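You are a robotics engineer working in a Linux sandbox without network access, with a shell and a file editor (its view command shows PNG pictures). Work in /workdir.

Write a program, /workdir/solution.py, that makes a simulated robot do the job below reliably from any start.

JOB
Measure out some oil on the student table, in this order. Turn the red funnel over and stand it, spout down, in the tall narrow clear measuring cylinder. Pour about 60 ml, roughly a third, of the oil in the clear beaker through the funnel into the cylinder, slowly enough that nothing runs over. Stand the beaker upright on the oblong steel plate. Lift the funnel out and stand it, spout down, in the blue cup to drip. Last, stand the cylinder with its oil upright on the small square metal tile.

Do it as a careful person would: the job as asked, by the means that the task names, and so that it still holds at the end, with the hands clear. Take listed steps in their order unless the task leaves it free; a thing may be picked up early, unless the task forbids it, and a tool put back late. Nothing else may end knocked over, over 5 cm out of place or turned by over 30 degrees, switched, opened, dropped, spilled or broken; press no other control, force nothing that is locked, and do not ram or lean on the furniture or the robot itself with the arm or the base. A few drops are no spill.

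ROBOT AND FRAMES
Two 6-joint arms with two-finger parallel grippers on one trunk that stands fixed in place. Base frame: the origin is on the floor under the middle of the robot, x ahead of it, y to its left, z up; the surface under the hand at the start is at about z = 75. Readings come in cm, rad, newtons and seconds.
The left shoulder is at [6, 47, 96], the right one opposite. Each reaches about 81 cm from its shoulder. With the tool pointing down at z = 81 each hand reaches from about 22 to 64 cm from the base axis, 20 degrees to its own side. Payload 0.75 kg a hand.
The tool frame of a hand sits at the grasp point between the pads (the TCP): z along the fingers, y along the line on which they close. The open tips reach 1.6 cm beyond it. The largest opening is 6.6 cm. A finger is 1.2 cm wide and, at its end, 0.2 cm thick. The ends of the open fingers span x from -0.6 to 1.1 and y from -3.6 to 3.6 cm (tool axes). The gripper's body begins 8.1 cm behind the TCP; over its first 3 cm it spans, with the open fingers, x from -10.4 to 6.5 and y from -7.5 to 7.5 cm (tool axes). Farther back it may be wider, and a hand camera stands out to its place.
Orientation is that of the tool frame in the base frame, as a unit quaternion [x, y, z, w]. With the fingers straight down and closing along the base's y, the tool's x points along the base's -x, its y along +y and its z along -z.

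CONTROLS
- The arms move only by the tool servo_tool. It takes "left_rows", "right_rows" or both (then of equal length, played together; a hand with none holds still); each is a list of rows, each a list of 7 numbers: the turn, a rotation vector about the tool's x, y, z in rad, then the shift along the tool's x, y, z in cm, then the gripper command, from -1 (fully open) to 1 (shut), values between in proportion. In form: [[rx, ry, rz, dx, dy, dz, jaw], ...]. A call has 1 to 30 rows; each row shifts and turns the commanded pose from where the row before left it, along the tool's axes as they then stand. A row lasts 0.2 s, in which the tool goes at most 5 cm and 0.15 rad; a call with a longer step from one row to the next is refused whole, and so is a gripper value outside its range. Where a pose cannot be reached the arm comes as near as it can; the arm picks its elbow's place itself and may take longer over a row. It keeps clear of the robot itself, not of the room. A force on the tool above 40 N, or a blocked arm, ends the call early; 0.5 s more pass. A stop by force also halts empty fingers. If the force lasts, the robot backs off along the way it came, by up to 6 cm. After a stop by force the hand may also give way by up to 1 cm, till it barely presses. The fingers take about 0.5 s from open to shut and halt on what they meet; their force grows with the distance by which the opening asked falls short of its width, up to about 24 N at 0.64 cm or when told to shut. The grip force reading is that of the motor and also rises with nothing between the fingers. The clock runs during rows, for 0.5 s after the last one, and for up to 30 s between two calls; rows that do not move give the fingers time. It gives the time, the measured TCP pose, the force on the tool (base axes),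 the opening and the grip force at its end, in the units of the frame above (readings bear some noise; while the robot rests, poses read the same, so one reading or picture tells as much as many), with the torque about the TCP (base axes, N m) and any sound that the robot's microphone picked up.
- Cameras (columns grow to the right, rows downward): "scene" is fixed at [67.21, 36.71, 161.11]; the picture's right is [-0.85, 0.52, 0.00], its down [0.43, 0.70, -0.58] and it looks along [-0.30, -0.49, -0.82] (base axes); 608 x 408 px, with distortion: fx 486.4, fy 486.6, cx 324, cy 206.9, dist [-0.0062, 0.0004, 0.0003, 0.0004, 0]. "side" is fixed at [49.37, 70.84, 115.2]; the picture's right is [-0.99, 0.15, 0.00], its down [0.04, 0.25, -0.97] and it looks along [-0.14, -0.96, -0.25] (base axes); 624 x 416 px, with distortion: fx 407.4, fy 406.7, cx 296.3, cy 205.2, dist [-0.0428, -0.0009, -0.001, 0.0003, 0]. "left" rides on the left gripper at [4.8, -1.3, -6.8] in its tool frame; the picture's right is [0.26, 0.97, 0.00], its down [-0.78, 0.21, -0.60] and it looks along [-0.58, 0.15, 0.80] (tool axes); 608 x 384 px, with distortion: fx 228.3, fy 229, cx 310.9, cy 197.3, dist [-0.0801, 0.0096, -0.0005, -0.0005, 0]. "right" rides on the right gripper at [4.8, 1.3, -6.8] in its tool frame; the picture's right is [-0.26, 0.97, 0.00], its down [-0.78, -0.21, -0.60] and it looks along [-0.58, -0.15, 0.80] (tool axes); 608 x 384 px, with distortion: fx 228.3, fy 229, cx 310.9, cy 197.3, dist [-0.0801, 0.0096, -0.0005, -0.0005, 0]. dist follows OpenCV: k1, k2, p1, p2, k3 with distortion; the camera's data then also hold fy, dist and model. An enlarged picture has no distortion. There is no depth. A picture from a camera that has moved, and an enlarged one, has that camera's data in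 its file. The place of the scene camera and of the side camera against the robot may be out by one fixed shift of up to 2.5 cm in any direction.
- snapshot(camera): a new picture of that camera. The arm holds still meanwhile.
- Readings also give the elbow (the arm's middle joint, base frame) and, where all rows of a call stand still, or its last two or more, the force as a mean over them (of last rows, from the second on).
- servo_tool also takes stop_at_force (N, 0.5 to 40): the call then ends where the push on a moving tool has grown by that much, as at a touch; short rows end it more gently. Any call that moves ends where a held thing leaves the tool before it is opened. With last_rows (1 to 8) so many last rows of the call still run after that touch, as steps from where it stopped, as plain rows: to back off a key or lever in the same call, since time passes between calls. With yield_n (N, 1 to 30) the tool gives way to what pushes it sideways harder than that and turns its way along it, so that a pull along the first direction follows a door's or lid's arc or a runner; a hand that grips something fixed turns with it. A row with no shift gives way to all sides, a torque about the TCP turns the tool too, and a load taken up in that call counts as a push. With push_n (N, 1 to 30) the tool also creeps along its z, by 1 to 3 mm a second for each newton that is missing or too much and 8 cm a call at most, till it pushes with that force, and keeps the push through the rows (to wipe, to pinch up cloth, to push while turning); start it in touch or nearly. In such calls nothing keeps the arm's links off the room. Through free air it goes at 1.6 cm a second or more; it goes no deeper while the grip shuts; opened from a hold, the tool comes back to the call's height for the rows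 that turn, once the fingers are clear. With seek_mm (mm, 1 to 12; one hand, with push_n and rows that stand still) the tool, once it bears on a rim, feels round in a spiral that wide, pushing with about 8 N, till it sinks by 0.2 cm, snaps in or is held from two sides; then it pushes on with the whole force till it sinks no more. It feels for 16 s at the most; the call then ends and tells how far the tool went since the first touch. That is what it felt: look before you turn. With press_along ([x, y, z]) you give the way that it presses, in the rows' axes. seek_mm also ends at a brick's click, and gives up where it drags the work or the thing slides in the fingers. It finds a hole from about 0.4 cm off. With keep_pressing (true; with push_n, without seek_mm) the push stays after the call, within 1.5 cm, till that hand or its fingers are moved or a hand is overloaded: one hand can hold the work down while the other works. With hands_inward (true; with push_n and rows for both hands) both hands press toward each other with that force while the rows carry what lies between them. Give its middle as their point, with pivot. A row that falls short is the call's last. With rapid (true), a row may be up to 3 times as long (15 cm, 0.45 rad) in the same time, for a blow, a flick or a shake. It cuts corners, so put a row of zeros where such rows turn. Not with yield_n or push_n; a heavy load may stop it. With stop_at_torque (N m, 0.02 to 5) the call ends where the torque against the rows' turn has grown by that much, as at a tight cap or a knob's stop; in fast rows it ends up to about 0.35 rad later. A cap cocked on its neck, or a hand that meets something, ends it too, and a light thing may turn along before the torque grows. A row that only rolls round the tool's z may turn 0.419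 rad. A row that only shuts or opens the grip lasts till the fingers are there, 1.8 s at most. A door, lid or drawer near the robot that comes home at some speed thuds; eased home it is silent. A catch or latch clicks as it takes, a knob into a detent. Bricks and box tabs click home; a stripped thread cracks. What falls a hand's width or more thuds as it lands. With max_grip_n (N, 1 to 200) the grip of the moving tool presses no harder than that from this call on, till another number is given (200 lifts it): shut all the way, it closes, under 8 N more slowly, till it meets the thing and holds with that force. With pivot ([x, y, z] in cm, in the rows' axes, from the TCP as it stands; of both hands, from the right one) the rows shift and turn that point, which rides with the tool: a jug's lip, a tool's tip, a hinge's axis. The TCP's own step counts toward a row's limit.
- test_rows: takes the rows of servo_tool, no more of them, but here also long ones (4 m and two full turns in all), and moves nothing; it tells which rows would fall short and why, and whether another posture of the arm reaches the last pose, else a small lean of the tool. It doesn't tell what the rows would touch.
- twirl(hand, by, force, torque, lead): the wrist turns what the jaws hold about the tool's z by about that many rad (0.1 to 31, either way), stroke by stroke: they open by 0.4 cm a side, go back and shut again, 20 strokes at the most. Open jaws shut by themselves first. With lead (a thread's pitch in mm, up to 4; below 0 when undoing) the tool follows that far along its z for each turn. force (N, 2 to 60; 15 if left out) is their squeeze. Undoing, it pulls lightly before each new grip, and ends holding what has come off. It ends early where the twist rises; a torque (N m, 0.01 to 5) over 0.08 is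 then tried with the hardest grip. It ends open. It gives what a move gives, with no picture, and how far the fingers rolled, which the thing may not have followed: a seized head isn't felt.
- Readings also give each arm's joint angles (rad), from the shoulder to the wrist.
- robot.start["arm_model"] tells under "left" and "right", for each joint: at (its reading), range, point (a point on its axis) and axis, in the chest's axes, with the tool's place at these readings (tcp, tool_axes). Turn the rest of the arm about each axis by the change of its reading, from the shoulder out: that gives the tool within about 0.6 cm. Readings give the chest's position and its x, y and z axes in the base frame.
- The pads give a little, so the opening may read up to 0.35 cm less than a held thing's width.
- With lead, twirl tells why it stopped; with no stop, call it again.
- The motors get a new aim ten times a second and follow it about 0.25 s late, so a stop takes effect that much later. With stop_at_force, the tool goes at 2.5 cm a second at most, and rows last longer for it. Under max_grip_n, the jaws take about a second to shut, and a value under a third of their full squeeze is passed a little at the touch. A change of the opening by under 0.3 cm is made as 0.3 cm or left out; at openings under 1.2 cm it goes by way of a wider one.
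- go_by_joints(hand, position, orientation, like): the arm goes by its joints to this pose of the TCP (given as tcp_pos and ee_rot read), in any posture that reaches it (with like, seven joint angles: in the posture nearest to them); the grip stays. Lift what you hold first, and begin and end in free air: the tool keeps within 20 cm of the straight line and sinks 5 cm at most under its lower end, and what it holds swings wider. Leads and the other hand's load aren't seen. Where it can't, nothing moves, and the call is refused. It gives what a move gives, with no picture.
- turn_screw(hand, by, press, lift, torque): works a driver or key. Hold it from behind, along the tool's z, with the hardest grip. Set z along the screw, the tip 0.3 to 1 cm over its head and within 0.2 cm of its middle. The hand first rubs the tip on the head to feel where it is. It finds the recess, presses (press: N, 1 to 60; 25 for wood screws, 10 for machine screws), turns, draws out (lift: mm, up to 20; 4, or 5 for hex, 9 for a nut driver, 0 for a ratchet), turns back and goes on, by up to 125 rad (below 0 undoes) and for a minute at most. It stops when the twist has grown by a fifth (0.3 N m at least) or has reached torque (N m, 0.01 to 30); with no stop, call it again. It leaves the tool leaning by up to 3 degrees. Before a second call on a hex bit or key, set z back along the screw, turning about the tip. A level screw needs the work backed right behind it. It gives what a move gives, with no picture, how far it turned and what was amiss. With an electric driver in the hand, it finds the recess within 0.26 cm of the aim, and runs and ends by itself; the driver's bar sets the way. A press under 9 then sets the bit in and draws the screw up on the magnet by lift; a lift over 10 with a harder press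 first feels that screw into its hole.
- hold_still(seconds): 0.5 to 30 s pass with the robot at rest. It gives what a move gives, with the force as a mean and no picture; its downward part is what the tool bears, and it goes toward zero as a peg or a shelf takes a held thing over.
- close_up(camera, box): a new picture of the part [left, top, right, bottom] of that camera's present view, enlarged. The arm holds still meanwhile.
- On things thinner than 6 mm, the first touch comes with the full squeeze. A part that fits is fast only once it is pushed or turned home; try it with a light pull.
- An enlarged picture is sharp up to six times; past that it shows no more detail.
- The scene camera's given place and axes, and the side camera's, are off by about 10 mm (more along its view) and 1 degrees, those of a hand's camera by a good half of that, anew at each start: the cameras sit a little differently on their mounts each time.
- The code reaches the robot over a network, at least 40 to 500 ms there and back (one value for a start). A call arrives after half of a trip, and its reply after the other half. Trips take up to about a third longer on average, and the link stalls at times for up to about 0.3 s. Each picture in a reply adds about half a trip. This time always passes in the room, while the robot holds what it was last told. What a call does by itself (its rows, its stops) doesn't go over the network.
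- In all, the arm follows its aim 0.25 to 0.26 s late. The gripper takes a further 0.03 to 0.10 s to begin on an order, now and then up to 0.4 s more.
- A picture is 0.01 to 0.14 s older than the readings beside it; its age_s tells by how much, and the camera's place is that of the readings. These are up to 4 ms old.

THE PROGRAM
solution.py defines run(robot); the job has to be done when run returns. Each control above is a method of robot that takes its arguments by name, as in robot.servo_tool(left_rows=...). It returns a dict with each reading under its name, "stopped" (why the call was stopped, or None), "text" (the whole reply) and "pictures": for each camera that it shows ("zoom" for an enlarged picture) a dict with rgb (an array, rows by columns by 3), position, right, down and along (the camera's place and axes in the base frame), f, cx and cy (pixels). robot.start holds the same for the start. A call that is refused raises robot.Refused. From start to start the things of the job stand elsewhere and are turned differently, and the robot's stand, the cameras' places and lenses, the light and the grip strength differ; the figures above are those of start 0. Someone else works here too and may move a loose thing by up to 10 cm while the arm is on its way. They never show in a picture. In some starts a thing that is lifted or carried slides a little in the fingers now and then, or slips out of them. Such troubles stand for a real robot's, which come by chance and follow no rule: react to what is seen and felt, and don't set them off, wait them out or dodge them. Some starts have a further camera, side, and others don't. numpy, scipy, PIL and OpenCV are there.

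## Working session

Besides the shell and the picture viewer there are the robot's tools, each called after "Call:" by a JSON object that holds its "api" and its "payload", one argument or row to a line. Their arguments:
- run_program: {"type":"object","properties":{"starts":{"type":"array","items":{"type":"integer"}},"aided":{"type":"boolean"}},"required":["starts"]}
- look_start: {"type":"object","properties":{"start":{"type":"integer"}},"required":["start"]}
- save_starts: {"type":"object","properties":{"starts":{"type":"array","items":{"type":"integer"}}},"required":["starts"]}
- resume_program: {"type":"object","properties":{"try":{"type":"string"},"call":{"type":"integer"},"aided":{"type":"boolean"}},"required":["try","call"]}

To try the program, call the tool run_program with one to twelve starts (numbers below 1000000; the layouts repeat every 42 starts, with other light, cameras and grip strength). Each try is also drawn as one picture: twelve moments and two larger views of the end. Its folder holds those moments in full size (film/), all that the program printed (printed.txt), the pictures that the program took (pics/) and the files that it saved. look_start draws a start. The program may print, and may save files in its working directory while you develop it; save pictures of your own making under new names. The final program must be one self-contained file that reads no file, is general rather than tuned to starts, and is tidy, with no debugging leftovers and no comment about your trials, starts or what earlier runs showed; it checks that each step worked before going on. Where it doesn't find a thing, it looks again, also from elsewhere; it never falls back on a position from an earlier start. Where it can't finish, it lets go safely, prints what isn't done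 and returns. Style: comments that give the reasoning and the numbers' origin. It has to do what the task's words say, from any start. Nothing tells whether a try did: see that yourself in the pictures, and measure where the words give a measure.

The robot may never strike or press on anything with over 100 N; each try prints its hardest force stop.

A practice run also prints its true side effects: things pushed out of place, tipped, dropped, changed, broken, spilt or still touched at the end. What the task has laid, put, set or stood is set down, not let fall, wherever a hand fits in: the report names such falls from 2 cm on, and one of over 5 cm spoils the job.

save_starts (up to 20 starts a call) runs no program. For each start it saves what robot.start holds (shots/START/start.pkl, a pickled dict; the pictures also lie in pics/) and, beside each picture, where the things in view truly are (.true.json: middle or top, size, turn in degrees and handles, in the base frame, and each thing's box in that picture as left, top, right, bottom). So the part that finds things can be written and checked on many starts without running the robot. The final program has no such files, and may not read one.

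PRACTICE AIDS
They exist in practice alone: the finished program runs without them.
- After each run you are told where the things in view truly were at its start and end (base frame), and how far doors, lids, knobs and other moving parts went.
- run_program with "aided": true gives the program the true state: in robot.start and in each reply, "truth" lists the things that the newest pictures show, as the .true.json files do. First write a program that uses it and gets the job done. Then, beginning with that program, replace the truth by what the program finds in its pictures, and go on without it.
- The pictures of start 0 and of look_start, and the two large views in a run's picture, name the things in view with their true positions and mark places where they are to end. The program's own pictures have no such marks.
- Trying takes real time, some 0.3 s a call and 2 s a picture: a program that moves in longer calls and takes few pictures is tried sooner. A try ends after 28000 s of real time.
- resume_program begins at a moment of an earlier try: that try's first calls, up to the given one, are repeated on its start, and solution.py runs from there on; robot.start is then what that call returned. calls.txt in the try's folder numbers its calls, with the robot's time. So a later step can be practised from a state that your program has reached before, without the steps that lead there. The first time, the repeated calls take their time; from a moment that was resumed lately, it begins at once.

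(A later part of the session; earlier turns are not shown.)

View /workdir/dev/s1.png

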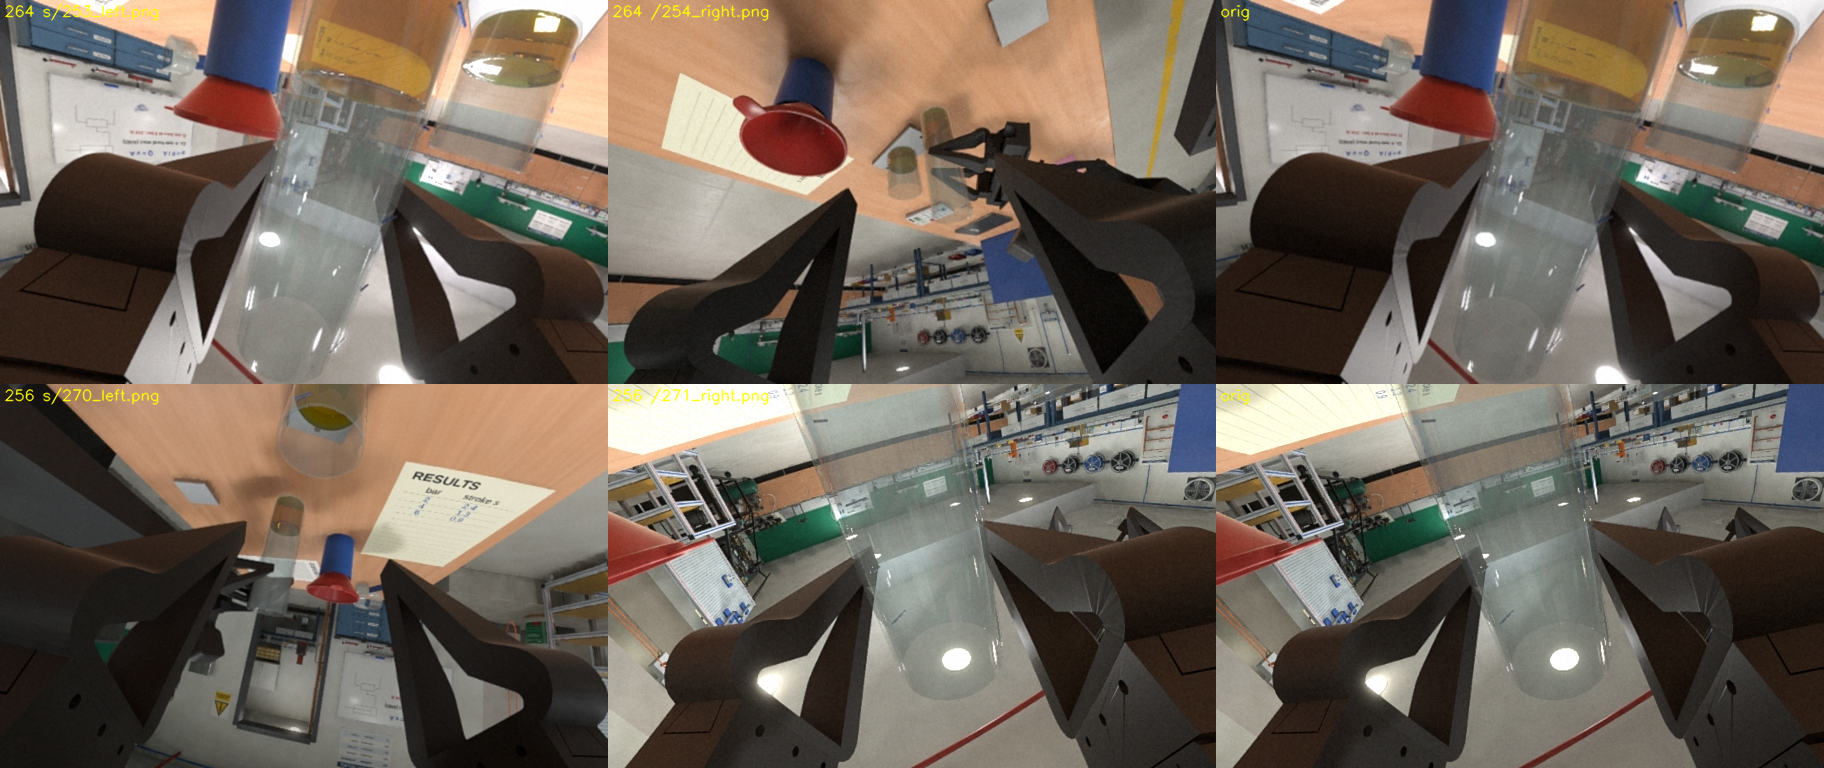

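```bash
cd /workdir; ls; ls dev src; wc -l src/*; cat dev/build.sh
```

```text
dev
pics
runs
shots
solution.py
src
src_015
start0
dev:
b1.py
b2.py
build.sh
cases.pkl
common.py
crop.py
dbg.py
e1.py
e2.py
e2h.py
e3.py
f1.py
f2.py
f3.py
fing0.py
fing1.py
fr.py
g1.py
g2.py
g3.py
g4.py
h_006_start1.png
h_006_start19.png
h_006_start4.png
herr.pkl
herr.py
herr2.py
kin.py
l1.py
lg.sh
lib.py
m2.py
mm.sh
mock.py
mot0.py
o1.txt
o2.txt
o3.txt
pourtest.py
probe1.py
probe2.py
prof.pkl
rep.py
s1.png
s2.png
sh.py
shape.py
sheet.png
sheet.py
show.py
survey0.py
t1.py
t2.py
t3.py
t4.py
t5.py
tab.py
tab.txt
tab2.py
vis0.py

src:
p1_geometry.py
p2_arm.py
p3_shapes.py
p4_vision.py
p5_plan.py
p6_job.py
p7_job.py
  137 src/p1_geometry.py
  114 src/p2_arm.py
  197 src/p3_shapes.py
  439 src/p4_vision.py
  271 src/p5_plan.py
  268 src/p6_job.py
  442 src/p7_job.py
 1868 total
cd /workdir/src; cat p[0-9]*.py > /workdir/dev/lib.py; cd /workdir/dev; cat lib.py "$@" > /workdir/solution.py
```

```bash
cd /workdir; cat src/p1_geometry.py src/p2_arm.py
```

```text
import functools
import itertools

import cv2
import numpy as np
from scipy.sparse.csgraph import dijkstra
from scipy.spatial.transform import Rotation


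class Trouble(Exception):
    """A step cannot be done as things stand."""


# ---------------------------------------------------------------------------
# Poses and arm kinematics.  Lengths are in cm, angles in rad.  A pose is a
# 4 x 4 matrix, and all helpers also take stacks of them.
# ---------------------------------------------------------------------------

X, Y, Z = 0, 1, 2
UP = np.array([0.0, 0.0, 1.0])


def shift(x=0.0, y=0.0, z=0.0):
    x, y, z = np.broadcast_arrays(x, y, z)
    T = np.tile(np.eye(4), x.shape + (1, 1))
    T[..., 0, 3], T[..., 1, 3], T[..., 2, 3] = x, y, z
    return T


def at(point):
    return shift(*np.moveaxis(np.asarray(point, float), -1, 0))


def turn(axis, angle):
    T = np.tile(np.eye(4), np.shape(angle) + (1, 1))
    i, j = (axis + 1) % 3, (axis + 2) % 3
    T[..., i, i] = T[..., j, j] = np.cos(angle)
    T[..., j, i] = np.sin(angle)
    T[..., i, j] = -np.sin(angle)
    return T


def invert(T):
    out = np.zeros_like(T)
    out[..., :3, :3] = np.swapaxes(T[..., :3, :3], -1, -2)
    out[..., :3, 3] = -(out[..., :3, :3] @ T[..., :3, 3:])[..., 0]
    out[..., 3, 3] = 1
    return out


def apply(T, points):
    return points @ np.swapaxes(T[..., :3, :3], -1, -2) + T[..., None, :3, 3]


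def to_pose(v):
    """Pose from six numbers: a shift and a rotation vector."""
    v = np.asarray(v, float)
    T = at(v[..., :3])
    T[..., :3, :3] = Rotation.from_rotvec(v[..., 3:].reshape(-1, 3)).as_matrix().reshape(v.shape[:-1] + (3, 3))
    return T


def to_six(T):
    spin = Rotation.from_matrix(T[..., :3, :3].reshape(-1, 3, 3)).as_rotvec()
    return np.concatenate([T[..., :3, 3], spin.reshape(T.shape[:-2] + (3,))], -1)


def length(v):
    return np.sqrt(np.sum(np.square(v), -1))


def unit(v):
    return v / np.maximum(length(v), 1e-9)[..., None]


def wrap(angle):
    return (angle + np.pi) % (2 * np.pi) - np.pi


def bearing(v):
    return np.arctan2(v[..., 1], v[..., 0])


def in_parts(function, stack, size=60):
    """Applies the function to a long stack a part at a time, to save memory."""
    return np.concatenate([function(part) for part in np.array_split(stack, 1 + len(stack) // size)])


def aim(heading, dip):
    """Tool axes with the fingers along that heading, dipping that much, closing level, camera below."""
    return turn(Z, heading) @ turn(Y, np.pi / 2 + np.asarray(dip))


# Link lengths and joint ranges as in robot.start["arm_model"]; the upper arm has a 6 cm crank.
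HANDS = ("left", "right")
OTHER = {"left": "right", "right": "left"}
SIDE = {"left": 1, "right": -1}
SHOULDER = {hand: np.array([6.0, 47.0 * SIDE[hand], 96.0]) for hand in HANDS}
UPPER_ARM, FOREARM, HAND_LENGTH, CRANK = 30.594, 30.0, 19.97, np.arctan2(6, 30)
# The ranges less about 0.13, the room that calibration and sag need.  The wrist bend stops at
# 1.85, since near its upper end the hand meets the forearm.
JOINT_LOW = np.array([-2.9, -1.6, 0.22, -2.92, -1.70, -2.92])
JOINT_HIGH = np.array([2.9, 1.16, 2.95, 2.92, 1.85, 2.92])


def links(hand, q):
    """Poses of the elbow, the wrist and the tool for the six joint angles q."""
    q = np.moveaxis(np.asarray(q, float), -1, 0)
    sign = -SIDE[hand]
    elbow = at(SHOULDER[hand]) @ turn(Z, sign * q[0]) @ turn(Y, q[1] + CRANK) @ shift(z=UPPER_ARM)
    wrist = elbow @ turn(Y, q[2] - CRANK) @ shift(z=FOREARM) @ turn(Z, sign * q[3])
    return elbow, wrist, wrist @ turn(Y, q[4]) @ turn(Z, sign * q[5]) @ shift(z=HAND_LENGTH)


def forward(hand, q):
    return links(hand, q)[2]


def inverse(hand, T, bend):
    """Elbow-up joint angles for the tool pose T with the wrist bent to the side bend (+1 or -1); NaN if too far."""
    sign = -SIDE[hand]
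    wrist = T[..., :3, 3] - HAND_LENGTH * T[..., :3, 2] - SHOULDER[hand]
    cos = (length(wrist) ** 2 - UPPER_ARM ** 2 - FOREARM ** 2) / (2 * UPPER_ARM * FOREARM)
    elbow = np.arccos(np.clip(cos, -1, 1))
    lean = (np.arctan2(length(wrist[..., :2]), wrist[..., 2])
            - np.arctan2(FOREARM * np.sin(elbow), UPPER_ARM + FOREARM * np.cos(elbow)))
    W = invert(turn(Z, bearing(wrist)) @ turn(Y, lean + elbow)) @ T
    q = np.stack([sign * bearing(wrist), lean - CRANK, elbow + CRANK,
                  sign * np.arctan2(bend * W[..., 1, 2], bend * W[..., 0, 2]),
                  bend * np.arccos(np.clip(W[..., 2, 2], -1, 1)),
                  sign * np.arctan2(bend * W[..., 2, 1], -bend * W[..., 2, 0])], -1)
    return np.where((np.abs(cos) < 1)[..., None], q, np.nan)


def joint_room(q):
    """How far the worst joint is from the end of its range; negative outside it or out of reach."""
    return np.nan_to_num(np.minimum(q - JOINT_LOW, JOINT_HIGH - q).min(-1), nan=-1.0)


# ---------------------------------------------------------------------------
# Driving an arm
# ---------------------------------------------------------------------------

FULL_OPENING = 6.6
# The soft joints stay behind their command by a part that grows with the weight they bear and by
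# a part from friction, against the way they last moved.  Both were fitted to commanded less
# measured angles (rad; the load is in units of 30 cm of lever on the forearm's weight).
SAG = np.array([0.0, 0.011, 0.007, 0.017, 0.010, 0.0])
FRICTION = np.array([0.0035, 0.007, 0.008, 0.004, 0.0045, 0.004])
FRICTION_PER_LOAD = np.array([0.0, 0.0065, 0.001, 0.0, 0.0, 0.0])
# Joint travel in one 0.2 s row at full pace; with it the tool stays under 5 cm and 0.15 rad a row.
ROW_TRAVEL = np.array([0.06, 0.06, 0.07, 0.12, 0.12, 0.14])


def weight_load(hand, q):
    """The slope of the arm's potential energy along each joint."""
    def energy(q):
        elbow, wrist, tool = links(hand, q)
        return (0.6 * elbow[..., 2, 3] + wrist[..., 2, 3] + 12 * tool[..., 2, 2] - tool[..., 2, 0]) / 30
    return (energy(q[..., None, :] + 1e-4 * np.eye(6)) - energy(q)[..., None]) / 1e-4


class Arm:
    """Makes one arm follow paths given in joint readings."""

    def __init__(self, robot, hand):
        self.robot, self.hand = robot, hand
        self.read(robot.start)
        self.goal = self.q.copy()       # where the readings should be
        self.command = self.q.copy()    # what the motors are told for that
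        self.play = np.zeros(6)         # the side of its friction band each joint is on, -1 to 1
        self.trim = np.zeros(6)         # what the lag model misses at present, as with a load
        self.jaw = -1.0

    def read(self, reply):
        self.q = np.delete(np.array(reply[self.hand + "_joint angles"], float), 2)  # the third is a dummy
        self.opening = reply[self.hand + "_gripper_width"]

    def jump(self, q):
        """Goes to q by the robot's own joint move, which also makes the commanded pose known."""
        T = forward(self.hand, q)
        self.read(self.robot.go_by_joints(
            hand=self.hand, position=T[:3, 3].tolist(), like=np.insert(q, 2, 0.0).tolist(),
            orientation=Rotation.from_matrix(T[:3, :3]).as_quat().tolist()))
        self.command, self.goal = np.array(q, float), self.q.copy()
        self.play, self.trim = np.zeros(6), np.zeros(6)

    def send(self, commands, jaw):
        """Plays joint commands as rows, with these jaw values."""
        commands = np.column_stack([np.vstack([self.command, commands]), np.append(self.jaw, jaw + 0 * commands[:, 0])])
        while True:
            poses = forward(self.hand, commands[:, :6])
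            steps = to_six(invert(poses[:-1]) @ poses[1:])
            long = np.flatnonzero((length(steps[:, :3]) > 4.9) | (length(steps[:, 3:]) > 0.147))
            if not len(long):
                break
            commands = np.insert(commands, long + 1, (commands[long] + commands[long + 1]) / 2, 0)
        rows = np.column_stack([steps[:, 3:], steps[:, :3], commands[1:, 6]])
        for part in np.array_split(np.arange(len(rows)), np.ceil(len(rows) / 30)):
            reply = self.robot.servo_tool(**{self.hand + "_rows": rows[part].tolist()})
            self.read(reply)
            self.command, self.jaw = commands[part[-1] + 1, :6], rows[part[-1], 6]
            if reply["stopped"] or np.abs(self.q - self.command).max() > 0.2:
                self.jump(self.q)
                raise Trouble(f"the {self.hand} arm was stopped ({reply['stopped'] or 'it fell short'})")

    def follow(self, path, pace=1.0):
        """Moves through the joint angles in path, from rest to rest; pace 1 is about 20 cm/s at the most."""
        path = np.vstack([self.goal, path])
        moves = to_six(invert(forward(self.hand, path[:-1])) @ forward(self.hand, path[1:]))
        rows = np.max([np.abs(np.diff(path, axis=0) / ROW_TRAVEL).max(1),
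                       length(moves[:, :3]) / 4.0, length(moves[:, 3:]) / 0.12], axis=0)
        clock = np.concatenate([[0], np.cumsum(rows + 1e-9)]) / pace
        # The robot rests between calls, so each call eases in and out, which takes 1.5 times the rows.
        calls = int(np.ceil(clock[-1] / 18))
        count = int(np.ceil(1.5 * clock[-1] / calls)) + 1
        ease = np.arange(1, count + 1) / count
        ease = ease ** 2 * (3 - 2 * ease)
        for call in range(calls):
            times = (call + ease) * clock[-1] / calls
            goals = np.column_stack([np.interp(times, clock, joint) for joint in path.T])
            commands = []
            for goal, load in zip(goals, weight_load(self.hand, goals)):
                # A joint that turns back has crossed its band after 0.004 rad; one that stands keeps its side.
                self.play = np.clip(self.play + (goal - self.goal) / 0.002, -1, 1)
                self.goal = goal
                friction = FRICTION + FRICTION_PER_LOAD * np.abs(load)
                commands.append(goal + SAG * load + friction * self.play + self.trim)
            self.send(np.array(commands), self.jaw)

    def miss(self):
        """How far the tool rests from its goal, in cm; 0.1 rad counts as 1 cm."""
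        error = to_six(invert(forward(self.hand, self.q)) @ forward(self.hand, self.goal))
        return length(error[:3]) + 10 * length(error[3:])

    def settle(self, within=0.2):
        """Trims away what is left of the lag.  Only for free air: against a contact it would press."""
        for _ in range(3):
            if self.miss() < within:
                return
            goal, error = self.goal, self.goal - self.q
            # Joints that fell short need more trim; those that overshot also cross their band.
            self.trim = np.clip(self.trim + 0.8 * error, -0.04, 0.04)
            self.goal = goal - np.where(np.abs(error) > 0.002, error, 0)
            self.follow(goal[None], 0.3)

    def grip(self, opening, rows):
        """Brings the fingers to that opening over so many rows; 0 shuts them on what they meet."""
        jaws = np.linspace(self.jaw, 1 - 2 * opening / FULL_OPENING, rows + 1)[1:]
        jaws = np.concatenate([jaws, jaws[-1:], jaws[-1:]])
        self.send(np.tile(self.command, (len(jaws), 1)), jaws)
```

```bash
cd /workdir; cat src/p3_shapes.py
```

```text
# ---------------------------------------------------------------------------
# The things and the robot as shapes.  Sizes were measured on enlarged pictures.
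# A thing's origin is the middle of its foot (the funnel's: of its mouth), z along its axis.
# ---------------------------------------------------------------------------

TABLE = 75.0
# Round things as (height, radius) along their axis.
PROFILE = {
    "funnel": np.array([[0.0, 5.73], [0.63, 5.68], [7.25, 0.8], [12.45, 0.57]]),
    "cylinder": np.array([[0.0, 2.16], [17.0, 2.57]]),
    "beaker": np.array([[0.0, 2.95], [9.0, 3.28]]),
    "cup": np.array([[0.0, 3.25], [9.0, 3.52]]),
}
# Flat things as half length, half width and thickness.
SLAB = {"plate": (7.0, 3.5, 1.2), "tile": (3.2, 3.2, 0.9)}
THINGS = (*PROFILE, *SLAB)
GLASSES = ("cylinder", "beaker")
WALL, FLOOR = 0.15, 0.25  # thickness of the glass
# The funnel comes to rest where its cone is as wide as the vessel's inner rim: its mouth is then this high.
FUNNEL_REST = {"cylinder": 22.05, "cup": 12.85}
TAB_MIDDLE = 6.8  # the funnel's 2 x 2 cm tab lies in the plane of its mouth

# Each kind of outline is an edge in one mix of red, green and blue, higher inside the thing.  The
# "red" and "grey" mixes are zero on the orange wood, lit or shaded, so shadows make no edges in them.
MIXES = {"red": (1.0, -1.4, 0.0), "blue": (-0.6, 0.0, 0.6), "grey": (-1.0, 0.0, 1.7), "black": (-0.15, -0.15, -0.15)}
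# Glass and oil draw whatever lies behind them toward a colour, as measured across their edges.
# With it goes the weight of hue against lightness: glass mostly pales the wood, oil darkens it.
HAZES = {"glass": ((112, 110, 106), 1.5), "oil": ((108, 92, 62), 0.3)}
TINTS = (*MIXES, *HAZES)
TINT = {name: index for index, name in enumerate(TINTS)}


def radius(name, height):
    return np.interp(height, *PROFILE[name].T)


def ring(r, z, angles):
    """Points on a circle about the axis, with their tangents."""
    cos, sin = np.cos(angles), np.sin(angles)
    return np.stack([r * cos, r * sin, z + 0 * cos], -1), np.stack([-sin, cos, 0 * cos], -1)


def frustum_outline(low, high, eye, counts, tint):
    """The outline of a cut cone seen from eye, with so many points on its low rim, each flank and its high rim.

    Gives points, directions (the inside lies to their right in the picture), tints and whether
    each point is on the outline.
    """
    (z0, r0), (z1, r1) = low, high
    toward = bearing(eye)[..., None]
    graze = ((r0 + (r1 - r0) * (eye[..., 2] - z0) / (z1 - z0)) / np.maximum(length(eye[..., :2]), 1e-6))[..., None]
    parts = []
    for side in (1, -1):
        angle = toward + side * np.arccos(np.clip(graze, -1, 1))
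        a, b = ring(r0, z0, angle)[0], ring(r1, z1, angle)[0]
        points = a + ((np.arange(counts[1]) + 0.5) / max(counts[1], 1))[:, None] * (b - a)
        parts.append((points, -side * unit(b - a) + 0 * points, (np.abs(graze) < 1) & (points[..., 0] < np.inf)))
    for z, r, count, outward in ((z0, r0, counts[0], -1), (z1, r1, counts[2], 1)):
        angles = 2 * np.pi * (np.arange(count) + 0.5) / max(count, 1)
        points, tangents = ring(r, z, toward + angles)
        end_seen = (eye[..., 2:] - z) * outward > 0
        parts.append((points, tangents * np.where(end_seen, -outward, outward)[..., None],
                      (np.cos(angles) > graze) != end_seen))
    points, directions, shown = (np.concatenate(p, eye.ndim - 1) for p in zip(*parts))
    return points, directions, np.full(shown.shape, TINT[tint]), shown


def polyline_outline(corners, counts, eye, tint):
    """Outline points along straight edges, for the same use as frustum_outline."""
    points, directions = [], []
    for a, b, count in zip(corners[:-1], corners[1:], counts):
        points.append(a + ((np.arange(count) + 1) / (count + 1))[:, None] * (b - a))
        directions.append(np.tile(unit(b - a), (count, 1)))
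    points, directions = np.vstack(points), np.vstack(directions)
    shape = eye.shape[:-1] + points.shape
    return (np.broadcast_to(points, shape), np.broadcast_to(directions, shape),
            np.full(shape[:-1], TINT[tint]), np.ones(shape[:-1], bool))


def finger_outline(opening, eye):
    """The edges of both V-shaped fingers that their own camera sees, in the tool frame."""
    parts = []
    for side in (1, -1):
        y = opening / 2
        corners = np.array([[-1.88, y + 0.44, -2.9], [-0.29, y, 1.6], [0.66, y, 1.6],
                            [0.67, y + 0.25, 1.6], [1.40, y + 1.71, -1.9]]) * [1, side, 1]
        parts.append(polyline_outline(corners[::side], [16, 4, 0, 16][::side], eye, "black"))
    return parts


def outline(name, eye, fill=0.0, density=1.0):
    """The outline of a thing seen from eye (in the thing's frame); fill is the height of its oil."""
    def counts(*numbers):
        return [int(np.ceil(n * density)) for n in numbers]

    if name == "fingers":
        parts = finger_outline(fill, eye)
    elif name in SLAB:
        a, b, top = SLAB[name]
        # The edges are rounded, so the top face seems to end a little below the top.
        corners = np.array([[a, b, 0], [a, -b, 0], [-a, -b, 0], [-a, b, 0], [a, b, 0]]) + (top - 0.13) * UP
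        parts = [polyline_outline(corners, counts(10, 16 if a > b else 10) * 2, eye, "grey")]
    elif name == "funnel":
        mouth, band, neck, tip = PROFILE[name]
        parts = [frustum_outline(mouth, band, eye, counts(44, 0, 44), "red"),
                 frustum_outline(band, neck, eye, counts(0, 12, 0), "red"),
                 frustum_outline(neck, tip, eye, counts(0, 8, 6), "red")]
    elif name == "cup":
        parts = [frustum_outline(*PROFILE[name], eye, counts(28, 12, 28), "blue")]
    elif fill < 1:
        parts = [frustum_outline(*PROFILE[name], eye, counts(24, 20, 24), "glass")]
    else:
        bottom, level = ((z, radius(name, z) - WALL) for z in (FLOOR, fill))
        rim = PROFILE[name][-1]
        parts = [frustum_outline(bottom, level, eye, counts(28, 2 * fill, 20), "oil"),
                 frustum_outline((fill, radius(name, fill)), rim, eye, counts(0, rim[0] - fill, 20), "glass")]
    return tuple(np.concatenate(p, eye.ndim - 1) for p in zip(*parts))


def gripper_spheres(opening):
    """Spheres (x, y, z, radius) that cover a hand, in its tool frame; the first ten are the fingers."""
    y = opening / 2
    finger = np.array([[0.15, y + 0.15, 1.2, 0.55], [0.1, y + 0.55, 0.0, 0.95], [-0.1, y + 1.1, -2.0, 1.5],
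                       [-0.25, y + 1.7, -4.5, 2.2], [0.0, y + 2.0, -7.0, 2.5]])
    rail = [[0.0, y, -10.0, 2.5] for y in (-5.5, -1.8, 1.8, 5.5)]
    rest = [[4.6, -1.3, -8.5, 2.1], [4.6, 1.3, -8.5, 2.1], [-8.0, 0.0, -11.5, 3.3], [-4.0, 0.0, -11.5, 3.3],
            [0.0, 0.0, -13.5, 3.7], [0.0, 0.0, -17.0, 3.7]]
    return np.vstack([finger, finger * [1, -1, 1, 1], rail, rest])


def moved_spheres(T, spheres):
    centres = apply(T, spheres[:, :3])
    return np.concatenate([centres, np.broadcast_to(spheres[:, 3:], centres.shape[:-1] + (1,))], -1)


def arm_spheres(hand, q, opening):
    """Spheres that cover the hand, the forearm and the upper arm, in the base frame."""
    elbow, wrist, tool = links(hand, q)
    forearm = np.array([[0, 0, -z, 3.8] for z in np.linspace(0, FOREARM, 7)])
    upper = np.array([[0, 0, -z, 5.0] for z in np.linspace(6, UPPER_ARM, 4)])
    return np.concatenate([moved_spheres(tool, gripper_spheres(opening)), moved_spheres(wrist, forearm),
                           moved_spheres(elbow, upper)], -2)


def distance_to(name, points):
    """About how far points (in the thing's frame) lie outside it, as if it were solid."""
    if name in SLAB:
        a, b, top = SLAB[name]
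        out = np.abs(points - top / 2 * UP) - [a, b, top / 2]
        return length(np.maximum(out, 0)) + np.minimum(out.max(-1), 0)
    z, profile = points[..., 2], PROFILE[name]
    side = length(points[..., :2]) - radius(name, z)
    if name == "funnel":
        side = side * 0.81  # the cosine of the cone's 36 degrees
    end = np.maximum(-z, z - profile[-1, 0])
    return np.hypot(np.maximum(side, 0), np.maximum(end, 0)) + np.minimum(np.maximum(side, end), 0)


def behind_fingers(eye, points, opening):
    """Whether a hand's own fingers, two wedges that widen backward, hide points from its camera (tool frame)."""
    rays = points - eye
    steps = np.minimum(np.linspace(3, 13, 41), length(rays)[..., None])
    x, y, z = np.moveaxis(eye + unit(rays)[..., None, :] * steps[..., None], -1, 0)
    back, out = 1.6 - z, np.abs(y) - opening / 2
    return ((back > -0.15) & (x > -0.45 - 0.354 * back) & (x < 0.85 + 0.22 * back)
            & (out > -0.12 + 0.097 * back) & (out < 0.45 + 0.5 * back)).any(-1)


def behind_spheres(points, eyes, spheres):
    """Whether spheres hide each of the points from each of the eyes."""
    rays, centres = eyes[..., None, :] - points, spheres[:, :3] - points[:, None]
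    along = np.einsum("...pi,psi->...ps", unit(rays), centres)
    nearest = np.clip(along, 0, length(rays)[..., None])
    return (np.sum(centres ** 2, -1) - 2 * along * nearest + nearest ** 2 < spheres[:, 3] ** 2).any(-1)


def gap_between(a, b):
    """The least distance between the spheres b and each set of spheres in the stack a."""
    squares = np.sum(a[..., :3] ** 2, -1)[..., None] + np.sum(b[:, :3] ** 2, -1) - 2 * a[..., :3] @ b[:, :3].T
    return (np.sqrt(np.maximum(squares, 0)) - a[..., 3:] - b[:, 3]).min((-1, -2))


LEVELS = np.arange(FLOOR, 9.0, 0.02)


def volumes(name):
    """The millilitres in an upright vessel at each of LEVELS."""
    return 0.02 * np.cumsum(np.pi * (radius(name, LEVELS) - WALL) ** 2)


def beaker_holds(tilt):
    """The millilitres that stay in the beaker at this tilt: each slice keeps a segment of its circle."""
    r = radius("beaker", LEVELS) - WALL
    cut = np.arccos(np.clip((r[-1] - (9.0 - LEVELS) / np.tan(np.maximum(tilt, 1e-3))[..., None]) / r, -1, 1))
    return 0.02 * np.sum(r ** 2 * (cut - np.sin(cut) * np.cos(cut)), -1)
```

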